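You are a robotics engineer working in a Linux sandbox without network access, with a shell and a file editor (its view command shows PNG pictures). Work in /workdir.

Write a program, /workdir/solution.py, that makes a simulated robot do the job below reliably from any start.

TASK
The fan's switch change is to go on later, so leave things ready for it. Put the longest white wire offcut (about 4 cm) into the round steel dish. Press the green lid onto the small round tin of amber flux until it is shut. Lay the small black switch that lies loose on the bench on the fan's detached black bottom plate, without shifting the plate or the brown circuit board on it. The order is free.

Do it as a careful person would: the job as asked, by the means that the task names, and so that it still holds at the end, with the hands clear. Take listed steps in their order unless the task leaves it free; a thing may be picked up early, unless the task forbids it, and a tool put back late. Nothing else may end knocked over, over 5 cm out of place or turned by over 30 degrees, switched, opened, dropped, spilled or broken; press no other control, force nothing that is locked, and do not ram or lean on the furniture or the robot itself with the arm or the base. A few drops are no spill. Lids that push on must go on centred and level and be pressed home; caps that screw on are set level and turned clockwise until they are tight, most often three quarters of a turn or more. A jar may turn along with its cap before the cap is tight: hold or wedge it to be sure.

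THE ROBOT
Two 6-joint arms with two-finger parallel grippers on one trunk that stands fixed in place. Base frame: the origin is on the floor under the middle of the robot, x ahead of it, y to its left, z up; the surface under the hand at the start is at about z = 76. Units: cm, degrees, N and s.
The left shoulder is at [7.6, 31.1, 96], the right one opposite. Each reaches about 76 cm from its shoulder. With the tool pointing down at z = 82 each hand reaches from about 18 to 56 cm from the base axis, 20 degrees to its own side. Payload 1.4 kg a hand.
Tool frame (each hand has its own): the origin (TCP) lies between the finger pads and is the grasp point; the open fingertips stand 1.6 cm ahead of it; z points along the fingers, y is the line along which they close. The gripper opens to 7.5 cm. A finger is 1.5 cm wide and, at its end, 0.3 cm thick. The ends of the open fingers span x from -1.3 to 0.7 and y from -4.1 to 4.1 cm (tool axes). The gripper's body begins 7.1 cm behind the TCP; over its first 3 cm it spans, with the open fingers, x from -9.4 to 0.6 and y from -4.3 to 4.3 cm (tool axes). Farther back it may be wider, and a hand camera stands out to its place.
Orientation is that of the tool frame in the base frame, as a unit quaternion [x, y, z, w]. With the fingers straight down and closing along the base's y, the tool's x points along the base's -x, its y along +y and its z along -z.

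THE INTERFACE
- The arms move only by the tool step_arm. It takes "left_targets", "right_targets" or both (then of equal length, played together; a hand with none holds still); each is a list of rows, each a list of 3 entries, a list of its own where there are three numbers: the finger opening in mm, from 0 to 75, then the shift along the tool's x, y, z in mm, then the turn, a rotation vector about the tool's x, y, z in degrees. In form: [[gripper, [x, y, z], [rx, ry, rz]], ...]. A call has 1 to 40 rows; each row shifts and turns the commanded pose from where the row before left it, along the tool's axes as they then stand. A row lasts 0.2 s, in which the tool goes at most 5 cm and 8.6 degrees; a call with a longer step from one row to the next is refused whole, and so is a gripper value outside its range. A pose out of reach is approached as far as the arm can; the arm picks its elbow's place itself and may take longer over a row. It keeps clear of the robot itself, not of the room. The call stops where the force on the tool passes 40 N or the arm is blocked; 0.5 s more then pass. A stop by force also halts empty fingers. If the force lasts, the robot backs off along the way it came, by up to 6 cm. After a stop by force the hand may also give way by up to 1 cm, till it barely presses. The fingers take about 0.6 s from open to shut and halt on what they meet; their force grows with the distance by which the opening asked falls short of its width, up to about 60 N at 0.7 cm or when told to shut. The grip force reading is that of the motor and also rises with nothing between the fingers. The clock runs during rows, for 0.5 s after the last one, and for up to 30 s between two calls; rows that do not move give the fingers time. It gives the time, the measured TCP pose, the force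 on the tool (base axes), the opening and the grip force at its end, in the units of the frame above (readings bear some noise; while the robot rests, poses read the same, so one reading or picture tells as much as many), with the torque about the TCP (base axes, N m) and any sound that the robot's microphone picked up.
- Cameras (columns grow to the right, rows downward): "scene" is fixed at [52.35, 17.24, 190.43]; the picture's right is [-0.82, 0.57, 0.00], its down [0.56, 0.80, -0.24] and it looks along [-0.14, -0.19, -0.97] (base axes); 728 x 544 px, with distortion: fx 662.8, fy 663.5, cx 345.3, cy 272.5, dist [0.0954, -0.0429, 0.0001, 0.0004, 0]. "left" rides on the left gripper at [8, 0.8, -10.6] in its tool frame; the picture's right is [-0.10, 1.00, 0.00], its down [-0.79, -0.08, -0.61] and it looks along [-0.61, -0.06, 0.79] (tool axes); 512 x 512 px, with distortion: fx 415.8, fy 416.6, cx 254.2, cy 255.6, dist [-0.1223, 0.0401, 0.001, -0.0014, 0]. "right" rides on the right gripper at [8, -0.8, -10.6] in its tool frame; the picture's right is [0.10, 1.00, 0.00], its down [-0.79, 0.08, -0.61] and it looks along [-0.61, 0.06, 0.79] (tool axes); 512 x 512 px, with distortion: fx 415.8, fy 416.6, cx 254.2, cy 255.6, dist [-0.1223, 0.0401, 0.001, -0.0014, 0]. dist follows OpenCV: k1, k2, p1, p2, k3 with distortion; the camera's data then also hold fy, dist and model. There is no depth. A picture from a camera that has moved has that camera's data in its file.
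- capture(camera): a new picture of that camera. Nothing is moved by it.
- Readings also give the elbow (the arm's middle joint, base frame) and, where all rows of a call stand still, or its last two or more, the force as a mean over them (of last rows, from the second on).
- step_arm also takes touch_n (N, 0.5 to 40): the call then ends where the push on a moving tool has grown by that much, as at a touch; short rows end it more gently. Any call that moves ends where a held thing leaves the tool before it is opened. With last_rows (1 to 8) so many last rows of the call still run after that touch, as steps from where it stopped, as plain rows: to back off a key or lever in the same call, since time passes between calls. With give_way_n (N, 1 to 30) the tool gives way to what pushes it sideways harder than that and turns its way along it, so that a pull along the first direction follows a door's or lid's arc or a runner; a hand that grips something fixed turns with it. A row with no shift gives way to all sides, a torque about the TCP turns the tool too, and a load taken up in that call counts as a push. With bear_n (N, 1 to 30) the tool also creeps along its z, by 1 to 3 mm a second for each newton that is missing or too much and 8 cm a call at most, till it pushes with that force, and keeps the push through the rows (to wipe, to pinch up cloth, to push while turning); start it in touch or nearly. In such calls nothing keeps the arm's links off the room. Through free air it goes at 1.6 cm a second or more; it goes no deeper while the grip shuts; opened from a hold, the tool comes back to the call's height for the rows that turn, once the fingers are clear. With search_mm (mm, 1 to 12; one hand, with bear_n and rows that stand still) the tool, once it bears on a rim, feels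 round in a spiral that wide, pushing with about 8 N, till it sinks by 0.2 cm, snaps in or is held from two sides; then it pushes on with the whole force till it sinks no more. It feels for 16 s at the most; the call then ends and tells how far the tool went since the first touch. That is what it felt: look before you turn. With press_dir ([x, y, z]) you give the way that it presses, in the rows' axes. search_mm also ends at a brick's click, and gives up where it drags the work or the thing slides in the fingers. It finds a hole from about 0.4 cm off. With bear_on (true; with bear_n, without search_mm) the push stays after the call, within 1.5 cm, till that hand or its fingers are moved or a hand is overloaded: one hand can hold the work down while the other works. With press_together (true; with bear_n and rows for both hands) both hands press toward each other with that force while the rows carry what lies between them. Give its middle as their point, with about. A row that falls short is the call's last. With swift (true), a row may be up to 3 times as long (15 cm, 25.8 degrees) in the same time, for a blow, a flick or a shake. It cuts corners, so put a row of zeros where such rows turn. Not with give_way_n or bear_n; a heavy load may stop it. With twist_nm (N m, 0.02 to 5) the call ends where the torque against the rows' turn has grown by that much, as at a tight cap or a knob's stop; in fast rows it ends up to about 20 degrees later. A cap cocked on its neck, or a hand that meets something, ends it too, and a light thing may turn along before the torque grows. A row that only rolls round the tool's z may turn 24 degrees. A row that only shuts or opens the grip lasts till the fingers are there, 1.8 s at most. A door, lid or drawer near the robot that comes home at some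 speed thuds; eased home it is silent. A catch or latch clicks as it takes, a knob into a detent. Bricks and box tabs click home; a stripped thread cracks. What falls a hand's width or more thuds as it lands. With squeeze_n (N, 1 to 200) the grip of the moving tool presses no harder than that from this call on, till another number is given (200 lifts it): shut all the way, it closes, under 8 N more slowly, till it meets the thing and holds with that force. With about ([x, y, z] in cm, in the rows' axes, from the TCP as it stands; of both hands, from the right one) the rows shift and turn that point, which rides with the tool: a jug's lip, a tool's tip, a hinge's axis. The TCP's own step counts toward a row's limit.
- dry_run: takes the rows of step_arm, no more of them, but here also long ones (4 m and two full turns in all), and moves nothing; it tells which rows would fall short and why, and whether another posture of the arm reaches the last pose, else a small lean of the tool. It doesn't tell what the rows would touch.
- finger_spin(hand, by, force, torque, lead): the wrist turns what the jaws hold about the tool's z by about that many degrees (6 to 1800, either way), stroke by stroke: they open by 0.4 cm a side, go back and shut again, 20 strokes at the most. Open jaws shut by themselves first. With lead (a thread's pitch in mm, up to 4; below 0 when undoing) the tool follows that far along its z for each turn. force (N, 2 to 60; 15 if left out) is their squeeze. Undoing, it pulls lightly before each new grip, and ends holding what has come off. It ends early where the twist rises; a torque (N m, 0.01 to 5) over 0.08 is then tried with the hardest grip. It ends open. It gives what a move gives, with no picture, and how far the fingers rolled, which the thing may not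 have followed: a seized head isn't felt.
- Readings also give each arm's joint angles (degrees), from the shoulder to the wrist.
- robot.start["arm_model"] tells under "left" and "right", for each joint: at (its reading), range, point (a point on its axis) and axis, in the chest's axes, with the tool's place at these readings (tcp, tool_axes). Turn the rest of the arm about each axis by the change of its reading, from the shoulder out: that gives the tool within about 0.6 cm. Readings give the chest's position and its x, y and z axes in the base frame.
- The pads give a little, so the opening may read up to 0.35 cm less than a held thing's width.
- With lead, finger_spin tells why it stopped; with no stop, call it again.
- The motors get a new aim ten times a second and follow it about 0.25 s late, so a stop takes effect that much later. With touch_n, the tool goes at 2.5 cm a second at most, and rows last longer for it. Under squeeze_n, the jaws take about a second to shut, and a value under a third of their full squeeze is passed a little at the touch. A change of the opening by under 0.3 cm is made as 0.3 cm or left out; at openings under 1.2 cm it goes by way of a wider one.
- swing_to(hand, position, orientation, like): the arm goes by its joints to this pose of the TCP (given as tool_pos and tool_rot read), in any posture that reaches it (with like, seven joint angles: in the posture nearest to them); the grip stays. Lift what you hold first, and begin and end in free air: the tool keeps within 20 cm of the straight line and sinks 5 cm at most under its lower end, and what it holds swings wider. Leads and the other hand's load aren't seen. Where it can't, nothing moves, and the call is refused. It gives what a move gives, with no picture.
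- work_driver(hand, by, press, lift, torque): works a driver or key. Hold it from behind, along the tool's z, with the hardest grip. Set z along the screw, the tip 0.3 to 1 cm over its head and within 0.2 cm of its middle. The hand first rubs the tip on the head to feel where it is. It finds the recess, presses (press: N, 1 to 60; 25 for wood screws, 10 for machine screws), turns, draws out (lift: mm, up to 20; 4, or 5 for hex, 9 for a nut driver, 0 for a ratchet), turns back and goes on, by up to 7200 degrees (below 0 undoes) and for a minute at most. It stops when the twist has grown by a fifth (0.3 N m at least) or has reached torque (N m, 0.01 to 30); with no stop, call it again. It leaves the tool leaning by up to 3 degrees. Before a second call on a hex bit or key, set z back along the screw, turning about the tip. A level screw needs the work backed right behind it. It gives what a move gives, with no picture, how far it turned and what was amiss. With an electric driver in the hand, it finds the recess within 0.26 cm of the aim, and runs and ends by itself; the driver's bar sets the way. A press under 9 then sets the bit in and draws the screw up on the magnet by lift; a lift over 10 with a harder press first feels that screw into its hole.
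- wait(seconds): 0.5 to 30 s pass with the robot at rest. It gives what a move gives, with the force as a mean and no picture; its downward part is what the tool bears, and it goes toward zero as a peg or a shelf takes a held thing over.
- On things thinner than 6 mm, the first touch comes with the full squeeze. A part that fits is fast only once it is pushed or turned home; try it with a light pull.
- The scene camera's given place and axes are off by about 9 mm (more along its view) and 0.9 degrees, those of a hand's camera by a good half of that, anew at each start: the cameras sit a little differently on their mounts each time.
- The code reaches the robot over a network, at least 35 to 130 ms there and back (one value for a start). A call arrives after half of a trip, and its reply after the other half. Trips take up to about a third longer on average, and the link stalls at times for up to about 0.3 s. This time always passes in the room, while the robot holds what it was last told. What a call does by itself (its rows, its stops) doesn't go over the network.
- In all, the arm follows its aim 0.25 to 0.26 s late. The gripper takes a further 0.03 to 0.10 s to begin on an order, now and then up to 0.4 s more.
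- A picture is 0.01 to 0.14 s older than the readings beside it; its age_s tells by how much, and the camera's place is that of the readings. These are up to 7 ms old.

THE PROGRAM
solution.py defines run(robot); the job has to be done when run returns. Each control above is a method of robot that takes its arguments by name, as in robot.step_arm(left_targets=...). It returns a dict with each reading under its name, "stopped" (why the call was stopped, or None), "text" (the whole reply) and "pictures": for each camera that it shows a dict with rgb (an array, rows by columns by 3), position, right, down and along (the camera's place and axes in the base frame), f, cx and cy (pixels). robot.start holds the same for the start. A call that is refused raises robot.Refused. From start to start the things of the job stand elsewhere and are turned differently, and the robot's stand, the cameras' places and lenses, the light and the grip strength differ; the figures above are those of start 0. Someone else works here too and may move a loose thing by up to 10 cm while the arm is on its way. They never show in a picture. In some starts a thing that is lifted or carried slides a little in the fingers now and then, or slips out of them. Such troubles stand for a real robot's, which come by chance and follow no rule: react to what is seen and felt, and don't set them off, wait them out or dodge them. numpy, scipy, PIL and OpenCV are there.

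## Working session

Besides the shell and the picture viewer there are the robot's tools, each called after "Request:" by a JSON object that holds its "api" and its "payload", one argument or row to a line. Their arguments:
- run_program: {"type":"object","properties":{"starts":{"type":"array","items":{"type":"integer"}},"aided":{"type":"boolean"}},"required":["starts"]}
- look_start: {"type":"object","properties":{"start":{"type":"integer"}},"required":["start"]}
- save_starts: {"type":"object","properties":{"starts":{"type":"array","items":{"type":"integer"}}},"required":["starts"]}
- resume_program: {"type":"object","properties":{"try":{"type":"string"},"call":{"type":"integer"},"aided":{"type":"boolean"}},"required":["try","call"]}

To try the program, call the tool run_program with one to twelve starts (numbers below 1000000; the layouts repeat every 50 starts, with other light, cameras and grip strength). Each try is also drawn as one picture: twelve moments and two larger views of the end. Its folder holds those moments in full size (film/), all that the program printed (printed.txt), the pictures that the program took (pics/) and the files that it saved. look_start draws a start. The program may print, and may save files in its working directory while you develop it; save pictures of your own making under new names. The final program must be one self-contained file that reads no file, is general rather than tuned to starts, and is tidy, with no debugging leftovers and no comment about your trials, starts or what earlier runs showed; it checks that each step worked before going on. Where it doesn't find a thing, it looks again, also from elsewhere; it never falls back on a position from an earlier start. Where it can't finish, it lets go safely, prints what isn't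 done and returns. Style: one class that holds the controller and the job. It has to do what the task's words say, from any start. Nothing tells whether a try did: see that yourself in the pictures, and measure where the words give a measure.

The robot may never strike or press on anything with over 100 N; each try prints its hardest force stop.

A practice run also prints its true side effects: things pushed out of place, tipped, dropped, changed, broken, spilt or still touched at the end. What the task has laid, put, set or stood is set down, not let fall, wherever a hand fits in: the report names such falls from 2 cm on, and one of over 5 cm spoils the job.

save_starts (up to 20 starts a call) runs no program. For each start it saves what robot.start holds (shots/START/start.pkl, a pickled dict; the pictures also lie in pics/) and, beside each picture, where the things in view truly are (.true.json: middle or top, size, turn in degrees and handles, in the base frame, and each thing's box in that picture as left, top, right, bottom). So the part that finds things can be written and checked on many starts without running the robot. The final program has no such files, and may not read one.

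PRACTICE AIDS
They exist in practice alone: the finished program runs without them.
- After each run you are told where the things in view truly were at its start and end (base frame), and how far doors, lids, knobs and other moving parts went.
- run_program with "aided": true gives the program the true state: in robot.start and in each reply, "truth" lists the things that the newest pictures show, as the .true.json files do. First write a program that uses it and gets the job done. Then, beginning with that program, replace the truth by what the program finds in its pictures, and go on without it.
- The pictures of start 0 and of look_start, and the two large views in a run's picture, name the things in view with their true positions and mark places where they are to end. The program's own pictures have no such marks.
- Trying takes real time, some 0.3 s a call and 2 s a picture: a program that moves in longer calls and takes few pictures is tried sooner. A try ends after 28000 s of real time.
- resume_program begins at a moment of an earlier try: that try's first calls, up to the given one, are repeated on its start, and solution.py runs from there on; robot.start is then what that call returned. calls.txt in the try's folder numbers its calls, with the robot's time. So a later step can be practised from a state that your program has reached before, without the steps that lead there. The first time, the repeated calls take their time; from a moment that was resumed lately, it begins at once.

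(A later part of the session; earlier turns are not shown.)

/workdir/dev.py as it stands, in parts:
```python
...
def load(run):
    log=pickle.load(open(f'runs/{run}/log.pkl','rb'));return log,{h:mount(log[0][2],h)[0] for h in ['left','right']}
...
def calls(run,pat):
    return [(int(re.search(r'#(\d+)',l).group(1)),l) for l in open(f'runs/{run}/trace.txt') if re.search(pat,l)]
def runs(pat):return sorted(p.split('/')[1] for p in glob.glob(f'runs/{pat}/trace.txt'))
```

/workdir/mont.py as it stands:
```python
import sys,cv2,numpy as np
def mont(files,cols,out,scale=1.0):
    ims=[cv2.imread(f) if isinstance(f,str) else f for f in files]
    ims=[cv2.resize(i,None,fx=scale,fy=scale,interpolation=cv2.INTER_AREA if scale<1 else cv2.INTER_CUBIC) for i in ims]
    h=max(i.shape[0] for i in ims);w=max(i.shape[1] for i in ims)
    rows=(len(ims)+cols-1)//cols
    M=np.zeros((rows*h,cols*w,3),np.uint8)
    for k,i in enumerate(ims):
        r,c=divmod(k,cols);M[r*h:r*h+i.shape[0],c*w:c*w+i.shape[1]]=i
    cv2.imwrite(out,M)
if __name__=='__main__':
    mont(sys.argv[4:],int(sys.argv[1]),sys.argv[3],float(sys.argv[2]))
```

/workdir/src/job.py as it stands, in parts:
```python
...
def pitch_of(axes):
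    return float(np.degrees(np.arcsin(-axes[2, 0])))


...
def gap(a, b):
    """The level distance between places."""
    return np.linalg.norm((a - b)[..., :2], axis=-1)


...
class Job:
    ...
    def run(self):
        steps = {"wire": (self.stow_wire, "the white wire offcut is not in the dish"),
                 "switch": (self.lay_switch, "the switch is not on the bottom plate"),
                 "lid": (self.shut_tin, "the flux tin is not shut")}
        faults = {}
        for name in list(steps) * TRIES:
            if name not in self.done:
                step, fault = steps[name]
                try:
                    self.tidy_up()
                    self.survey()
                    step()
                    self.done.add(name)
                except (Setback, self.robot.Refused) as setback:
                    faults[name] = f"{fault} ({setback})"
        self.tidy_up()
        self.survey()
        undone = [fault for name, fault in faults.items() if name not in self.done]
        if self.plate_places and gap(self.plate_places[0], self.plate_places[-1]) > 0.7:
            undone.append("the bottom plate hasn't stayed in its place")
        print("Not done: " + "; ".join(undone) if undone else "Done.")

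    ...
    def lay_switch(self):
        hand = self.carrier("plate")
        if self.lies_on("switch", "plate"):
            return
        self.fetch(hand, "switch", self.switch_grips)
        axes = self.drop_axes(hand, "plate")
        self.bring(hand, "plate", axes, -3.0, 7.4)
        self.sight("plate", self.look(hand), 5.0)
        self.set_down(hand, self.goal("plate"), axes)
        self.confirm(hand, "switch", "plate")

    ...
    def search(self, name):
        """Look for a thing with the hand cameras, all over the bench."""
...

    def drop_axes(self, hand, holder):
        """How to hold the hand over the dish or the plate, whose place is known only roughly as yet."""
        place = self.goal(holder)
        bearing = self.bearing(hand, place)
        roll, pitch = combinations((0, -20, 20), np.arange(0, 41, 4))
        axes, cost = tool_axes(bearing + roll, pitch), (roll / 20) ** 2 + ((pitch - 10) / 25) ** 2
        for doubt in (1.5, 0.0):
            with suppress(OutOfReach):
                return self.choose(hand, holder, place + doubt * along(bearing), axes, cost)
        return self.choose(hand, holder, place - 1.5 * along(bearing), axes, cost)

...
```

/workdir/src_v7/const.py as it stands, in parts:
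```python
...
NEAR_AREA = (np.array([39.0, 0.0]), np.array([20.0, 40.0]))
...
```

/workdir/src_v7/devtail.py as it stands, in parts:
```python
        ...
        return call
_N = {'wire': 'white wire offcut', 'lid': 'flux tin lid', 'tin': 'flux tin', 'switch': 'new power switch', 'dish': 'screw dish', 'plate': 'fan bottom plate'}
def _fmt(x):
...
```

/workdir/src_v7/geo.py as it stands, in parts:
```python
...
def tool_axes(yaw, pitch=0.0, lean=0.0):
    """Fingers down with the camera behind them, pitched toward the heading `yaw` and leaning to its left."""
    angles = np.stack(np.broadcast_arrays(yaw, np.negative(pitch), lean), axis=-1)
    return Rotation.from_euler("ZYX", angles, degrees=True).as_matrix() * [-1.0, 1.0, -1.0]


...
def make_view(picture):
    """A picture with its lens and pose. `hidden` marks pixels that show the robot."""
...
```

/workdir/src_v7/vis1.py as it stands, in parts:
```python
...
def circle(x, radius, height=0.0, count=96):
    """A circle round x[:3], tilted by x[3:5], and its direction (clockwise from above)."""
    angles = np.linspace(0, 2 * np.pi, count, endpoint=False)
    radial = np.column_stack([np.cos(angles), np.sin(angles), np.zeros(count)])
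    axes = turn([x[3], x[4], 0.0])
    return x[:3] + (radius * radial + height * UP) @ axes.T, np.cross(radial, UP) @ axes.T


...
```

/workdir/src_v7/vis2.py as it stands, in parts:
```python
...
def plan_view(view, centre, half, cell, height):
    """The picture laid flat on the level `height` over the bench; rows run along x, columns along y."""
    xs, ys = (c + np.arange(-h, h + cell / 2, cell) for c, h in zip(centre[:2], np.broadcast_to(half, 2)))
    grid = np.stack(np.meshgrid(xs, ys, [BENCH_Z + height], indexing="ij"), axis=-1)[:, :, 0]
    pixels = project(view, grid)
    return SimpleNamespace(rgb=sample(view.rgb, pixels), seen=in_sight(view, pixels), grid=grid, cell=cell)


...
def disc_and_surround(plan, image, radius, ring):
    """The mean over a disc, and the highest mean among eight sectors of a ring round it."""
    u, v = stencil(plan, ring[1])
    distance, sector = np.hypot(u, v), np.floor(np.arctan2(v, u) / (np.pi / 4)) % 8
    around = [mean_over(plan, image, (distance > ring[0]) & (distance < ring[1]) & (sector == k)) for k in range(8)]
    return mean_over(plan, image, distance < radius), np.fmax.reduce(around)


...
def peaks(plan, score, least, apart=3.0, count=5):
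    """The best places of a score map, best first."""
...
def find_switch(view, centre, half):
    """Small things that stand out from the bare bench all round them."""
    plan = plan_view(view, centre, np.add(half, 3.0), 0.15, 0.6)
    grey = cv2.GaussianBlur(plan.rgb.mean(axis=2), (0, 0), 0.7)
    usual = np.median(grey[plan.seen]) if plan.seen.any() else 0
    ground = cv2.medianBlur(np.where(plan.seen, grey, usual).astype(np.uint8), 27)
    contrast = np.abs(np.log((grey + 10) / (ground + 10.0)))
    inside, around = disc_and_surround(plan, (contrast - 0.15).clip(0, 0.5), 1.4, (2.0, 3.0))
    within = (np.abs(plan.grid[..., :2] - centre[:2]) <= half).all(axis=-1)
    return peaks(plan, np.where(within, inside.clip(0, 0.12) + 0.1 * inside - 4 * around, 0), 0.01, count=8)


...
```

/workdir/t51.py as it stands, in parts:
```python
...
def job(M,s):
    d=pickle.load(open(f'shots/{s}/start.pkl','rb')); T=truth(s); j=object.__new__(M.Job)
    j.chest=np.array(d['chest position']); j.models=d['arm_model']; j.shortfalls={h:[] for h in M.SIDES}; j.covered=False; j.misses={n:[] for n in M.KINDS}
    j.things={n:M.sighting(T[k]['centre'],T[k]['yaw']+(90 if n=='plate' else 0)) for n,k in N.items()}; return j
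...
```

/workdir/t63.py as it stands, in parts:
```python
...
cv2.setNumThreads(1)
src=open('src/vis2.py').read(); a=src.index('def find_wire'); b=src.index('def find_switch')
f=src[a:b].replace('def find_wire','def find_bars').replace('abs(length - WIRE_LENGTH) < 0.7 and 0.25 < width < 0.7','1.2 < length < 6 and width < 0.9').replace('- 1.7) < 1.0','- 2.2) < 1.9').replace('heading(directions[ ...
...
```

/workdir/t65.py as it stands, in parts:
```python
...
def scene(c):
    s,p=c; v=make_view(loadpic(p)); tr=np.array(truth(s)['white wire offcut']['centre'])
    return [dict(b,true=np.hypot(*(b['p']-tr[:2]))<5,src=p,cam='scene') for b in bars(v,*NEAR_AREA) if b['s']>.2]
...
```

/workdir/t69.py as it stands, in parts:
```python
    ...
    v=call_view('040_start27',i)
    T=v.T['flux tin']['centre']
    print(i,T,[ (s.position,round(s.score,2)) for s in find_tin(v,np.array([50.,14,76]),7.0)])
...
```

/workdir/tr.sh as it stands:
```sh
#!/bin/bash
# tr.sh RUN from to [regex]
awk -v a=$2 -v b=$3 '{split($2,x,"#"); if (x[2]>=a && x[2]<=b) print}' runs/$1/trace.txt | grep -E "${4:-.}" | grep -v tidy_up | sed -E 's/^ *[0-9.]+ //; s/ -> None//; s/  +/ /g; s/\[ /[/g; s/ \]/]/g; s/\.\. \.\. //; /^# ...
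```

```bash
cd /workdir && ./tr.sh 041_start3013 0 100 'XX|lower|pick|choose|release|sight|carry|survey|match' 200; cat > t75.py <<'EOF'
from dev import *
import sys
log=pickle.load(open(f'runs/{sys.argv[1]}/log.pkl','rb'))
last=None
for j,(n,k,r) in enumerate(log):
    T={t['name']:t for t in r.get('truth') or []}
    b,s=T.get('new power switch button'),T.get('new power switch')
    if b or s:
        cur=(s and (s['centre'],s['yaw'],s['tilt']), b and {k:v for k,v in b.items() if k not in('name','box','size')})
        if cur!=last: print(j,n,k.get('camera',''),cur)
        last=cur
EOF
python3 t75.py 041_start3013 | cut -c1-250 | head -40
```

```text
#3 survey plate [60.2 -17.3 76.] y24 s0.92; dish [54.4 15.8 76.] y0 s0.72; lid [32.4 -21.4 76.] y0 s0.44; tin [36. -6. 76.] y0 s0.99; wire [34.71 7.17 76.] y78 s0.64; switch [44.65 -18.7 76.] y0 s0.14
#3 choose left wire [34.71 7.17 85.] -> <-38,-0,0>
#6 sight wire view 7.00 -> [35.02 7.95 76.] y78 s0.89 TRUE [35.2, 8.7, 76.2] y78.0 t0
#6 choose left wire [35.02 7.95 76.] -> <-102,8,-0>
#8 sight wire view 3.50 -> [35.15 7.94 76.] y78 s0.86 TRUE [35.2, 8.7, 76.2] y78.0 t0
#10 sight wire view 2.50 -> [37.17 8.89 76.] y78 s0.89 TRUE [38.6, 10.2, 76.2] y79.0 t0
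#12 XX sight Setback("the wire isn't where it was")
#15 survey plate [60.2 -17.3 76.] y24 s0.92; dish [54.4 15.8 76.] y0 s0.72; lid [32.4 -21.4 76.] y0 s0.44; tin [36. -6. 76.] y0 s1.00; wire [40.6 9.8 76.] y0 s0.00; switch [44.65 -18.7 76.] y0 s0.14
#15 choose right switch [44.65 -18.7 85.] -> <16,10,0>
#18 sight switch view 7.00 -> [44.7 -17.12 76.] y-30 s0.59 TRUE [44.5, -16.9, 76.7] y-30.0 t16
#18 choose right plate [56.6 -12.45 80.] -> <19,20,0>
#18 choose right switch [44.7 -17.12 76.] -> <-30,30,-0>
#20 sight switch view 3.50 -> [44.78 -17.27 76.] y-30 s0.57 TRUE [44.5, -16.9, 76.7] y-30.0 t16
#22 sight switch view 2.50 -> [44.82 -17.31 76.] y-30 s0.49 TRUE [44.5, -16.9, 76.7] y-30.0 t16
#24 sight switch view 2.50 -> [44.82 -17.27 76.] y-30 s0.44 TRUE [44.5, -16.9, 76.7] y-30.0 t16
#37 lower right [44.82 -17.27 76.] 2.60 -> True tip [44.81 -17.28 76.09] lag 0.94 w 3.18 F 4.2 sink 0.00
#37 sight switch view 2.82 -> [45.22 -17.5 76.] y-30 s0.43 TRUE [44.5, -16.9, 76.7] y-30.0 t16
#41 pick right switch .. tip [44.48 -17.52 78.85] lag -0.60 w 1.33 F -1.5 sink -0.32
#41 choose right plate [56.6 -12.45 80.] -> <19,20,0>
#43 carry right [52.35 -13.93 83.4] <19,20,0> tip [52.3 -13.84 83.77] lag 0.37 w 1.33 F 1.2 sink -0.32
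#44 sight plate view 5.00 -> [60.16 -16.7 76.5] y21 s0.69 TRUE [60.4, -16.4, 78.7] y-68.0 t0
#45 carry right [55.24 -13.66 83.7] <19,20,0> tip [55.12 -13.53 84.09] lag 0.39 w 1.33 F -1.5 sink -0.32
#58 lower right [55.24 -13.66 80.5] 2.60 -> True tip [55.75 -13.49 80.48] lag 1.56 w 1.33 F 3.7 sink -0.32
#61 release right tip [54.64 -13.89 82.23] lag -1.19 w 2.73 F -2.4 sink -0.32
#63 match_switch [55.93 -13.42 76.] y5 s0.47
#66 survey plate [60.2 -17.3 76.] y24 s0.92; dish [54.4 15.8 76.] y0 s0.71; lid [32.4 -21.4 76.] y0 s0.44; tin [36. -6. 76.] y0 s1.00; wire [40.6 9.8 76.] y0 s0.00
#66 choose right lid [32.4 -21.4 85.] -> <18,0,0>
#69 sight lid view 7.00 -> [32.28 -20.21 75.83] y0 s1.00 t[-0.91 1.78] TRUE [32.4, -20.1, 76.4] y-64.0 t0
#69 choose right lid [32.28 -20.21 75.83] -> <20,-2,-0>
#71 sight lid view 3.50 -> [32.25 -20.18 75.85] y0 s1.00 t[-1.1 1.74] TRUE [32.4, -20.1, 76.4] y-64.0 t0
#73 sight lid view 2.50 -> [32.32 -20.16 75.92] y0 s1.00 t[-1.11 3.08] TRUE [32.4, -20.1, 76.4] y-64.0 t0
#75 sight lid view 2.50 -> [32.37 -20.2 75.92] y0 s1.00 t[-2.04 2.11] TRUE [32.4, -20.1, 76.4] y-64.0 t0
#86 lower right [32.37 -20.2 75.92] 1.50 -> True tip [32.4 -20.16 75.99] lag 1.12 w 7.49 F 7.0 sink 0.00
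#86 sight lid view 2.55 -> [32.37 -20.2 75.97] y0 s1.00 t[-2.19 2.15] TRUE [32.4, -20.1, 76.4] y-64.0 t0
#90 pick right lid .. tip [31.96 -20.14 78.7] lag -0.37 w 5.78 F -1.4 sink -0.05
#91 carry right [37.41 -3.52 82.8] <40,-3,-0> tip [37.3 -3.49 83.26] lag 0.46 w 5.78 F -1.4 sink -0.05
#92 sight tin view 5.00 -> [36.14 -4.96 75.97] y0 s0.66 t[-1.81 1.47] TRUE [36.3, -4.8, 76.9] y28.0 t0
0 start  (([44.5, -16.9, 76.7], -30.0, 16), {'centre': [45.9, -17.7, 76.4], 'handles': [[46.2, -17.9, 76.3]], 'moves': 'slides', 'axis': [-0.84, 0.48, 0.27], 'now': -0.0, 'shut_open': [0.0, 0.3]})
2 step_arm  (([44.5, -16.9, 76.7], -30.0, 16), None)
4 step_arm  (([44.5, -16.9, 76.7], -30.0, 16), {'centre': [45.9, -17.7, 76.4], 'handles': [[46.2, -17.9, 76.3]], 'moves': 'slides', 'axis': [-0.84, 0.48, 0.27], 'now': -0.0, 'shut_open': [0.0, 0.3]})
11 step_arm  (([44.5, -16.9, 76.7], -30.0, 16), None)
16 step_arm  (([44.5, -16.9, 76.7], -30.0, 16), {'centre': [45.9, -17.7, 76.4], 'handles': [[46.2, -17.9, 76.3]], 'moves': 'slides', 'axis': [-0.84, 0.48, 0.27], 'now': -0.0, 'shut_open': [0.0, 0.3]})
40 step_arm  (([44.4, -17.1, 76.7], -32.0, 16), {'centre': [45.7, -17.9, 76.4], 'handles': [[46.1, -18.1, 76.3]], 'moves': 'slides', 'axis': [-0.82, 0.5, 0.28], 'now': -0.0, 'shut_open': [0.0, 0.3]})
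41 step_arm  (([44.1, -17.2, 79.1], -32.0, 17), {'centre': [45.5, -18.1, 78.8], 'handles': [[45.8, -18.3, 78.7]], 'moves': 'slides', 'axis': [-0.81, 0.51, 0.29], 'now': -0.0, 'shut_open': [0.0, 0.3]})
42 step_arm  (([44.2, -17.2, 82.2], -32.0, 17), {'centre': [45.5, -18.0, 81.9], 'handles': [[45.8, -18.2, 81.8]], 'moves': 'slides', 'axis': [-0.81, 0.51, 0.29], 'now': -0.0, 'shut_open': [0.0, 0.3]})
43 step_arm  (([52.0, -13.7, 84.0], 17.0, 26), {'centre': [53.4, -13.2, 83.5], 'handles': [[53.8, -13.1, 83.3]], 'moves': 'slides', 'axis': [-0.86, -0.26, 0.43], 'now': -0.0, 'shut_open': [0.0, 0.3]})
44 capture right (([52.0, -13.7, 84.0], 17.0, 26), {'centre': [53.5, -13.3, 83.5], 'handles': [[53.8, -13.1, 83.3]], 'moves': 'slides', 'axis': [-0.86, -0.26, 0.43], 'now': -0.0, 'shut_open': [0.0, 0.3]})
45 step_arm  (([54.8, -13.4, 84.3], 17.0, 26), {'centre': [56.3, -12.9, 83.8], 'handles': [[56.7, -12.8, 83.7]], 'moves': 'slides', 'axis': [-0.86, -0.26, 0.43], 'now': -0.0, 'shut_open': [0.0, 0.3]})
46 step_arm  (([55.1, -13.4, 83.2], 17.0, 25), {'centre': [56.6, -13.0, 82.7], 'handles': [[56.9, -12.9, 82.5]], 'moves': 'slides', 'axis': [-0.87, -0.26, 0.43], 'now': -0.0, 'shut_open': [0.0, 0.3]})
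47 step_arm  (([55.0, -13.5, 82.6], 17.0, 25), {'centre': [56.5, -13.0, 82.1], 'handles': [[56.8, -12.9, 81.9]], 'moves': 'slides', 'axis': [-0.87, -0.26, 0.43], 'now': -0.0, 'shut_open': [0.0, 0.3]})
48 step_arm  (([54.9, -13.5, 82.3], 17.0, 25), {'centre': [56.4, -13.1, 81.8], 'handles': [[56.7, -12.9, 81.7]], 'moves': 'slides', 'axis': [-0.87, -0.26, 0.43], 'now': -0.0, 'shut_open': [0.0, 0.3]})
49 step_arm  (([55.0, -13.5, 82.2], 17.0, 25), {'centre': [56.4, -13.0, 81.7], 'handles': [[56.8, -12.9, 81.6]], 'moves': 'slides', 'axis': [-0.87, -0.26, 0.43], 'now': -0.0, 'shut_open': [0.0, 0.3]})
50 step_arm  (([55.0, -13.5, 82.0], 17.0, 25), {'centre': [56.5, -13.0, 81.5], 'handles': [[56.8, -12.9, 81.3]], 'moves': 'slides', 'axis': [-0.87, -0.26, 0.43], 'now': -0.0, 'shut_open': [0.0, 0.3]})
51 step_arm  (([55.0, -13.5, 81.7], 17.0, 25), {'centre': [56.5, -13.0, 81.2], 'handles': [[56.9, -12.9, 81.0]], 'moves': 'slides', 'axis': [-0.87, -0.26, 0.43], 'now': -0.0, 'shut_open': [0.0, 0.3]})
52 step_arm  (([55.0, -13.5, 81.5], 17.0, 25), {'centre': [56.4, -13.0, 81.0], 'handles': [[56.8, -12.9, 80.8]], 'moves': 'slides', 'axis': [-0.87, -0.26, 0.43], 'now': -0.0, 'shut_open': [0.0, 0.3]})
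53 step_arm  (([55.0, -13.5, 81.3], 17.0, 25), {'centre': [56.5, -13.1, 80.8], 'handles': [[56.8, -12.9, 80.6]], 'moves': 'slides', 'axis': [-0.87, -0.26, 0.43], 'now': -0.0, 'shut_open': [0.0, 0.3]})
54 step_arm  (([55.1, -13.5, 81.0], 17.0, 25), {'centre': [56.5, -13.0, 80.5], 'handles': [[56.9, -12.9, 80.4]], 'moves': 'slides', 'axis': [-0.87, -0.26, 0.43], 'now': -0.0, 'shut_open': [0.0, 0.3]})
55 step_arm  (([55.1, -13.4, 80.9], 17.0, 25), {'centre': [56.5, -13.0, 80.4], 'handles': [[56.9, -12.9, 80.3]], 'moves': 'slides', 'axis': [-0.87, -0.26, 0.42], 'now': 0.11, 'shut_open': [0.0, 0.3]})
56 step_arm  (([55.2, -13.4, 80.9], 17.0, 25), {'centre': [56.6, -13.0, 80.4], 'handles': [[56.9, -12.9, 80.3]], 'moves': 'slides', 'axis': [-0.87, -0.26, 0.42], 'now': 0.12, 'shut_open': [0.0, 0.3]})
57 step_arm  (([55.3, -13.4, 80.8], 17.0, 22), {'centre': [56.7, -13.0, 80.4], 'handles': [[57.0, -12.9, 80.3]], 'moves': 'slides', 'axis': [-0.89, -0.27, 0.37], 'now': 0.22, 'shut_open': [0.0, 0.3]})
58 step_arm  (([55.5, -13.4, 80.7], 17.0, 21), {'centre': [56.7, -13.0, 80.4], 'handles': [[57.1, -12.9, 80.3]], 'moves': 'slides', 'axis': [-0.89, -0.27, 0.37], 'now': 0.25, 'shut_open': [0.0, 0.3]})
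59 step_arm  (([55.5, -13.4, 80.7], 17.0, 21), {'centre': [56.8, -12.9, 80.4], 'handles': [[57.2, -12.8, 80.3]], 'moves': 'slides', 'axis': [-0.9, -0.27, 0.35], 'now': 0.19, 'shut_open': [0.0, 0.3]})
60 step_arm  (([55.6, -13.3, 80.7], 5.0, 16), {'centre': [57.2, -13.1, 80.4], 'handles': [[57.6, -13.1, 80.3]], 'moves': 'slides', 'axis': [-0.96, -0.08, 0.27], 'now': -0.0, 'shut_open': [0.0, 0.3]})
65 step_arm  (([55.6, -13.3, 80.7], 5.0, 16), None)
67 step_arm  (([55.6, -13.3, 80.7], 5.0, 16), {'centre': [57.2, -13.1, 80.4], 'handles': [[57.6, -13.1, 80.3]], 'moves': 'slides', 'axis': [-0.96, -0.08, 0.27], 'now': -0.0, 'shut_open': [0.0, 0.3]})
153 step_arm  (([55.6, -13.3, 80.7], 5.0, 16), None)
```

```bash
cd /workdir && cat > t76.py <<'EOF'
from dev import *
from multiprocessing import Pool
def one(run):
    try: log=pickle.load(open(f'runs/{run}/log.pkl','rb'))
    except Exception: return None
    mx=0;dip=None;jm=0
    for j,(n,k,r) in enumerate(log):
        T={t['name']:t for t in r.get('truth') or []}
        b,s=T.get('new power switch button'),T.get('new power switch')
        if b:
            if b['now']>mx: mx=b['now'];jm=j
            if s and 81.2<s['centre'][2]<82.5 and s['centre'][0]>52: dip=np.degrees(np.arcsin(b['axis'][2]))
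    ch=[re.search(r'-> (<.*?>)',l)[1] for i,l in calls(run,r'choose \w+ switch \[[^\]]*7\d\.\d* *\]')][-1:]+[re.search(r'-> (<.*?>)',l)[1] for i,l in calls(run,r'choose \w+ plate')][-1:]
    return (round(dip) if dip is not None else None,mx,jm,run,*ch)
if __name__=='__main__':
    with Pool() as P: R=[r for r in P.map(one,[r for r in runs('0*') if int(r[:3])>=15]) if r and r[0] is not None]
    R.sort(reverse=True); print(len(R))
    for r in R[:22]: print(*r)
    print('...',[ (r[0],r[1],r[3]) for r in R[22:] if r[1]>0.01]); print([r[0] for r in R[22:]])
EOF
python3 t76.py
```

```text
59
25 0.25 58 041_start3013 <-30,30,-0> <19,20,0>
25 0 0 041_start3015 <15,22,-0> <22,32,0>
25 0 0 041_start3005 <-20,30,0> <26,40,0>
25 0 0 040_start27 <45,30,0> <27,40,-0>
25 0 0 024_start5 <-20,30,0> <26,40,0>
25 0 0 017_start27 <30,30,0> <27,40,0>
24 0 0 016_start27 <50,30,-0> <27,40,0>
23 0.01 85 041_start3014 <-20,22,0> <24,28,0>
22 0 0 041_start3010 <65,22,-0> <29,28,0>
22 0 0 040_start7 <80,22,0> <24,28,-0>
22 0 0 038_start45 <85,22,0> <24,28,0>
22 0 0 025_start107 <75,22,-0> <24,28,0>
21 0.03 87 041_start3004 <70,22,0> <25,28,-0>
21 0 0 038_start19 <35,30,0> <21,36,-0>
21 0 0 037_start92 <-30,30,0> <28,40,0>
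20 0.01 145 039_start157 <65,22,-0> <24,28,0>
19 0 0 041_start3001 <-50,22,-0> <24,24,-0>
19 0 0 037_start32 <-260,30,0> <29,32,0>
19 0 0 036_start45 <85,22,0> <24,24,0>
19 0 0 016_start32 <-260,30,0> <29,32,0>
17 0 0 036_start32 <-260,30,0> <29,32,0>
17 0 0 036_start195 <85,22,0> <24,24,0>
... []
[17, 16, 15, 13, 10, 10, 10, 7, 7, 3, 3, 2, 2, 2, 1, 0, -1, -1, -1, -2, -2, -2, -2, -2, -2, -3, -4, -4, -6, -8, -8, -13, -16, -16, -17, -20, -25]
```

```bash
cd /workdir && python3 - <<'EOF'
p='src/job.py'; s=open(p).read()
s=s.replace('''        axes = self.drop_axes(hand, "plate")
        self.bring''','''        axes = self.drop_axes(hand, "plate", pitch_of(self.load.home[1]))
        self.bring''')
s=s.replace('''    def drop_axes(self, hand, holder):
        """How to hold the hand over the dish or the plate, whose place is known only roughly as yet."""
''','''    def drop_axes(self, hand, holder, least_pitch=0.0):
        """How to hold the hand over the dish or the plate, whose place is known only roughly as yet.

        The switch is pitched no less than when it was picked, so that its button doesn't dig in.
        """
''')
s=s.replace('''        axes, cost = tool_axes(bearing + roll, pitch), (roll / 20) ** 2 + ((pitch - 10) / 25) ** 2
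''','''        axes = tool_axes(bearing + roll, pitch)
        cost = (roll / 20) ** 2 + ((pitch - 10) / 25) ** 2 + (np.maximum(least_pitch - pitch, 0) / 3) ** 2
''')
open(p,'w').write(s)
EOF
./build.sh dev; ./tr.sh 041_start3015 0 160 'XX|survey|sight (wire|switch)|choose' 200 | head -40
```

```text
#3 survey plate [66.5 -12.2 76.] y21 s0.78; dish [61.6 20.6 76.] y0 s0.73; lid [34.2 -6.2 76.] y0 s0.42; tin [48.4 8. 76.] y0 s1.04; wire [48.48 -2.64 76.] y119 s0.59; switch [25.9 3.5 76.] y0 s0.14
#3 choose left wire [48.48 -2.64 85.] -> <-38,30,0>
#6 sight wire view 7.00 -> [47.53 -3.09 76.] y121 s0.78 TRUE [47.1, -1.5, 76.2] y120.0 t0
#6 choose left wire [47.53 -3.09 76.] -> <-59,15,0>
#8 sight wire view 3.50 -> [46.89 -2.56 76.] y121 s0.88 TRUE [47.1, -1.5, 76.2] y120.0 t0
#10 XX sight Setback("the wire isn't where it was")
#13 survey plate [66.5 -12.2 76.] y21 s0.78; dish [61.6 20.6 76.] y0 s0.73; lid [34.2 -6.2 76.] y0 s0.43; tin [48.4 8. 76.] y0 s1.04; wire [40.6 2.6 76.] y0 s0.00; switch [25.9 3.5 76.] y0 s0.14
#13 choose right switch [25.9 3.5 85.] -> <59,0,0>
#16 XX sight Setback("the switch isn't where it was")
#19 survey plate [66.5 -12.2 76.] y21 s0.78; dish [61.6 20.6 76.] y0 s0.73; lid [34.2 -6.2 76.] y0 s0.43; tin [48.4 8. 76.] y0 s1.04; wire [40.6 2.6 76.] y0 s0.00; switch [26.05 -6.4 76.] y0 s0.13
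#19 choose left lid [34.2 -6.2 85.] -> <-52,10,0>
#22 choose left lid [32.3 -6.32 76.28] -> <-54,11,-2>
#103 survey plate [66.5 -12.2 76.] y21 s0.78; dish [61.6 20.6 76.] y0 s0.73; lid [47.8 8.4 76.] y0 s0.43; tin [57.6 34.2 76.] y0 s0.45; wire [40.6 2.6 76.] y0 s0.00; switch [26.2 -6.55 76.] y0 s0.13
#103 choose left wire [40.6 2.6 85.] -> <-38,10,0>
#106 sight wire view 3.00 -> [40.86 2.42 76.] y120 s0.82 TRUE [39.0, 3.6, 76.2] y121.0 t0
#106 choose left wire [38.96 2.3 76.] -> <-60,8,0>
#108 sight wire view 3.50 -> [38.77 2.42 76.] y123 s0.87 TRUE [39.0, 3.6, 76.2] y121.0 t0
#110 sight wire view 2.50 -> [38.77 2.6 76.] y123 s0.89 TRUE [39.0, 3.6, 76.2] y121.0 t0
#112 sight wire view 2.50 -> [38.77 2.6 76.] y123 s0.87 TRUE [39.0, 3.6, 76.2] y121.0 t0
#122 sight wire view 2.52 -> [38.75 2.58 76.] y123 s0.88 TRUE [39.0, 3.6, 76.2] y121.0 t0
#126 choose left dish [61.44 20.03 77.5] -> <-10,24,0>
#148 survey plate [66.5 -12.2 76.] y21 s0.78; dish [61.6 20.6 76.] y0 s0.73; lid [47.8 8.4 76.] y0 s0.43; tin [57.6 34.2 76.] y0 s0.46; switch [26.2 -6.55 76.] y0 s0.13
#148 choose right switch [26.2 -6.55 85.] -> <49,0,0>
#151 XX sight Setback("the switch isn't where it was")
#154 survey plate [66.5 -12.2 76.] y21 s0.78; dish [61.6 20.6 76.] y0 s0.73; lid [47.8 8.4 76.] y0 s0.43; tin [57.6 34.2 76.] y0 s0.46; switch [34.6 -19.75 76.] y0 s0.12
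#154 choose right switch [34.6 -19.75 85.] -> <20,0,0>
#157 sight switch view 7.00 -> [32.91 -19.37 76.] y-165 s0.57 TRUE [33.7, -18.6, 76.7] y-162.0 t16
#157 choose right plate [61.29 -8.22 80.] -> <22,32,0>
#157 choose right switch [32.91 -19.37 76.] -> <15,22,-0>
#159 sight switch view 3.50 -> [32.36 -19.6 76.] y-165 s0.45 TRUE [33.7, -18.6, 76.7] y-162.0 t16
```

```bash
cd /workdir && cat > t77.py <<'EOF'
from dev import *
import sys
log=pickle.load(open(f'runs/{sys.argv[1]}/log.pkl','rb'))
r=[r for n,k,r in log if n=='capture' and k['camera']=='scene'][0]
v=make_view(r['pictures']['scene'])
P=plan_view(v,NEAR_AREA[0],NEAR_AREA[1]+3,0.08,0.6); im=P.rgb[::-1,::-1,::-1].clip(0,255).astype(np.uint8).copy()
for s in find_switch(v,*NEAR_AREA):
    print(s.position,round(s.score,3)); c=(P.grid[-1,-1,:2]-s.position[:2])/0.08; cv2.circle(im,(int(c[1]),int(c[0])),30,(0,0,255),1)
cv2.imwrite('v/t77.png',im)
EOF
python3 t77.py 041_start3015
```

```text
[25.9  3.5 76. ] 0.135
[26.2 -6.4 76. ] 0.133
[ 34.6  -19.75  76.  ] 0.121
[25.   9.2 76. ] 0.112
[48.55 -2.65 76.  ] 0.105
[21.1  5.3 76. ] 0.094
[ 24.1  -11.95  76.  ] 0.044
[55.    9.65 76.  ] 0.029
```

View /workdir/v/t77.png

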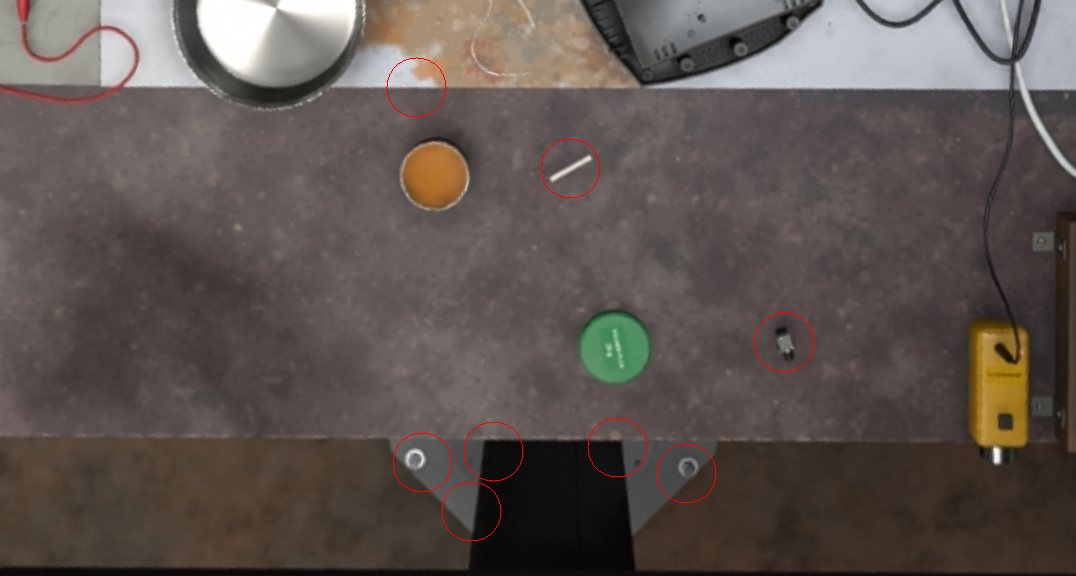

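```bash
cd /workdir && cat > t78.py <<'EOF'
from dev import *
from multiprocessing import Pool
def find2(view, centre, half):
    plan = plan_view(view, centre, np.add(half, 3.0), 0.15, 0.6)
    grey = cv2.GaussianBlur(plan.rgb.mean(axis=2), (0, 0), 0.7)
    usual = np.median(grey[plan.seen]) if plan.seen.any() else 0
    ground = cv2.medianBlur(np.where(plan.seen, grey, usual).astype(np.uint8), 27)
    contrast = np.abs(np.log((grey + 10) / (ground + 10.0)))
    inside, around = disc_and_surround(plan, (contrast - 0.15).clip(0, 0.5), 1.4, (2.0, 3.0))
    within = (np.abs(plan.grid[..., :2] - centre[:2]) <= half).all(axis=-1)
    uneven = cv2.morphologyEx(np.log(ground + 10.0).astype(np.float32), cv2.MORPH_GRADIENT, np.ones((27, 27), np.uint8))
    score = (inside.clip(0, 0.12) + 0.1 * inside - 4 * around) * (1 - 0.5*(uneven-0.3).clip(0,1))
    return peaks(plan, np.where(within, score, 0), 0.01, count=8)
def one(f):
    if 'runs' in f:
        log=pickle.load(open(f,'rb')); rs=[r for n,k,r in log if n=='capture' and k['camera']=='scene']
        if not rs: return
        pic=rs[0]['pictures']['scene']; T=log[0][2].get('truth')
        if not T: return
    else:
        pic=pickle.load(open(f,'rb'))['pictures']['scene']; T=json.load(open(glob.glob(f.replace('start.pkl','pics/*scene.true.json'))[0]))
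        T=T['things'] if isinstance(T,dict) and 'things' in T else T
    t=[t for t in T if t['name']=='new power switch']
    if not t: return
    p=np.array(t[0].get('centre')); v=make_view(pic); out=[f]
    W=[np.array(t['centre']) for t in T if t['name'] in('white wire offcut','flux tin','flux tin lid')]
    for F in (find_switch,find2):
        S=[s for s in F(v,*NEAR_AREA)]
        def pr(s):
            m,h=NEAR_AREA; return s.score*np.exp(-np.linalg.norm(np.maximum(np.abs(s.position[:2]-m)-0.75*h,0))/6)
        d=[gap(s.position,p) for s in S]
        k=int(np.argmin(d)) if S and min(d)<5.5 else None
        off=S[k].position-p if k is not None else 0
        false=[s for j,s in enumerate(S) if j!=k and all(gap(s.position-off,w)>2.5 for w in W)]
        out+=[round(pr(S[k]),3) if k is not None else 0, round(max([pr(s) for s in false],default=0),3), false and max(false,key=pr).position[:2]]
    return out
if __name__=='__main__':
    with Pool() as P: R=[r for r in P.map(one,glob.glob('shots/*/start.pkl')+glob.glob('runs/04*/log.pkl')) if r]
    print(len(R), sum(r[1]<r[2] for r in R), sum(r[4]<r[5] for r in R))
    for r in sorted(R,key=lambda r:min(r[1]-r[2],r[4]-r[5]))[:25]: print(*r)
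EOF
timeout 570 python3 t78.py
```

```text
180 27 17
shots/1035/start.pkl 0 0.097 [ 36.55 -21.1 ] 0 0.065 [ 36.55 -21.1 ]
shots/37/start.pkl 0 0.08 [ 37.   -15.55] 0 0.065 [ 37.   -15.55]
shots/23/start.pkl 0 0.066 [21.85 19.1 ] 0 0.052 [23.05 19.4 ]
shots/1006/start.pkl 0.054 0.117 [ 41.35 -13.9 ] 0.054 0.094 [ 41.35 -13.9 ]
shots/1083/start.pkl 0 0.061 [33.1 -5.8] 0 0.045 [33.1 -5.8]
shots/1004/start.pkl 0.047 0.108 [36.7  6.8] 0.047 0.108 [36.7  6.8]
shots/1070/start.pkl 0.038 0.09 [ 26.05 -10.75] 0.037 0.09 [ 26.05 -10.75]
shots/1027/start.pkl 0.077 0.126 [25.9   4.25] 0.077 0.089 [22.75 12.05]
shots/1010/start.pkl 0.081 0.128 [31.75 -8.2 ] 0.081 0.106 [ 26.35 -13.9 ]
shots/1015/start.pkl 0.081 0.121 [24.25 -0.55] 0.072 0.095 [ 23.05 -24.25]
shots/1076/start.pkl 0.084 0.117 [ 37.3 -22. ] 0.084 0.072 [ 37.3 -22. ]
shots/1065/start.pkl 0.065 0.094 [31.15  3.35] 0.059 0.067 [24.85 24.05]
shots/1007/start.pkl 0.069 0.098 [ 31.9  -23.35] 0.069 0.079 [ 31.9  -23.35]
shots/1019/start.pkl 0.093 0.118 [ 27.25 -15.55] 0.093 0.118 [ 27.25 -15.55]
shots/4/start.pkl 0.077 0.101 [ 47.5  -26.35] 0.077 0.069 [ 47.5  -26.35]
shots/1090/start.pkl 0.127 0.095 [ 22.75 -26.8 ] 0.071 0.092 [44.65 10.7 ]
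shots/9/start.pkl 0.029 0.05 [ 50.5 -27.7] 0.022 0.028 [ 50.5 -27.7]
shots/12/start.pkl 0.083 0.089 [43.75  2.45] 0.072 0.089 [43.75  2.45]
runs/040_start19/log.pkl 0.116 0.131 [24.25 11.  ] 0.116 0.065 [24.25 11.  ]
runs/041_start3015/log.pkl 0.121 0.135 [25.9  3.5] 0.121 0.101 [25.   9.2]
shots/19/start.pkl 0.114 0.128 [24.25 10.7 ] 0.114 0.083 [ 24.1  -28.45]
runs/040_start27/log.pkl 0.074 0.083 [ 23.95 -17.2 ] 0.074 0.067 [ 23.95 -17.2 ]
shots/1055/start.pkl 0.135 0.144 [ 53.2  -26.95] 0.135 0.115 [ 24.25 -27.7 ]
shots/39/start.pkl 0.135 0.142 [ 25.3  -15.25] 0.135 0.131 [ 25.  -15.1]
shots/1048/start.pkl 0.098 0.103 [ 47.65 -14.8 ] 0.098 0.052 [ 47.65 -14.8 ]
```

```bash
cd /workdir && python3 - <<'EOF'
s=open('t78.py').read()
s=s.replace("""T=log[0][2].get('truth')
        if not T: return""","""n=int(re.search(r'start(\\d+)',f)[1])%50
        g=glob.glob(f'shots/{1000+n}/pics/*.true.json'); T=[]
        for x in g:
            t=json.load(open(x)); T+=t['things'] if isinstance(t,dict) and 'things' in t else t""")
s=s.replace("glob.glob('shots/*/start.pkl')+glob.glob('runs/04*/log.pkl')","[f for f in glob.glob('runs/0*/log.pkl') if int(f[5:8])>=12 and int(f[5:8]) not in (19,20,22,38,39)]").replace('[:25]','[:16]')
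open('t78.py','w').write(s)
EOF
timeout 570 python3 t78.py
```

```text
103 13 1
runs/026_start107/log.pkl 0 0.053 [19.15 20.9 ] 0 0.037 [49.3  34.25]
runs/024_start19/log.pkl 0.116 0.131 [24.25 11.  ] 0.116 0.065 [24.25 11.  ]
runs/040_start19/log.pkl 0.116 0.131 [24.25 11.  ] 0.116 0.065 [24.25 11.  ]
runs/014_start19/log.pkl 0.116 0.131 [24.25 11.  ] 0.116 0.065 [24.25 11.  ]
runs/036_start19/log.pkl 0.116 0.131 [24.25 11.  ] 0.116 0.065 [24.25 11.  ]
runs/013_start19/log.pkl 0.116 0.131 [24.25 11.  ] 0.116 0.065 [24.25 11.  ]
runs/041_start3015/log.pkl 0.121 0.135 [25.9  3.5] 0.121 0.101 [25.   9.2]
runs/018_start53/log.pkl 0.134 0.144 [ 47.5 -25. ] 0.134 0.11 [ 47.5 -25. ]
runs/016_start27/log.pkl 0.074 0.083 [ 23.95 -17.2 ] 0.074 0.067 [ 23.95 -17.2 ]
runs/015_start27/log.pkl 0.074 0.083 [ 23.95 -17.2 ] 0.074 0.067 [ 23.95 -17.2 ]
runs/040_start27/log.pkl 0.074 0.083 [ 23.95 -17.2 ] 0.074 0.067 [ 23.95 -17.2 ]
runs/017_start27/log.pkl 0.075 0.083 [ 23.95 -17.2 ] 0.075 0.067 [ 23.95 -17.2 ]
runs/018_start65/log.pkl 0.122 0.125 [23.8  12.95] 0.122 0.063 [23.8  12.95]
runs/018_start36/log.pkl 0.136 0.134 [25.15  9.35] 0.136 0.078 [24.7 17.9]
runs/016_start31/log.pkl 0.136 0.13 [23.65 10.4 ] 0.136 0.065 [23.65 10.4 ]
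runs/024_start5/log.pkl 0.136 0.127 [ 52.75 -30.7 ] 0.136 0.093 [ 52.75 -30.7 ]
```

```bash
cd /workdir && python3 - <<'EOF'
p='src/vis2.py'; s=open(p).read()
s=s.replace('''    """Small things that stand out from the bare bench all round them."""''','''    """Small things that stand out from the bare bench all round them; they count for less on patchy ground."""''')
s=s.replace('''    return peaks(plan, np.where(within, inside.clip(0, 0.12) + 0.1 * inside - 4 * around, 0), 0.01, count=8)
''','''    patchy = cv2.morphologyEx(np.log(ground + 10.0), cv2.MORPH_GRADIENT, np.ones((27, 27), np.uint8))
    score = (inside.clip(0, 0.12) + 0.1 * inside - 4 * around) * (1 - 0.5 * (patchy - 0.3).clip(0, 1))
    return peaks(plan, np.where(within, score, 0), 0.01, count=8)
''')
open(p,'w').write(s)
EOF
./build.sh dev && python3 t77.py 041_start3015
```

```text
[ 34.6  -19.75  76.  ] 0.121
[48.55 -2.65 76.  ] 0.105
[25.   9.2 76. ] 0.101
[25.9  3.5 76. ] 0.068
[26.2 -6.4 76. ] 0.066
[21.1  5.3 76. ] 0.047
[ 24.1  -11.95  76.  ] 0.042
[55.    9.65 76.  ] 0.022
```

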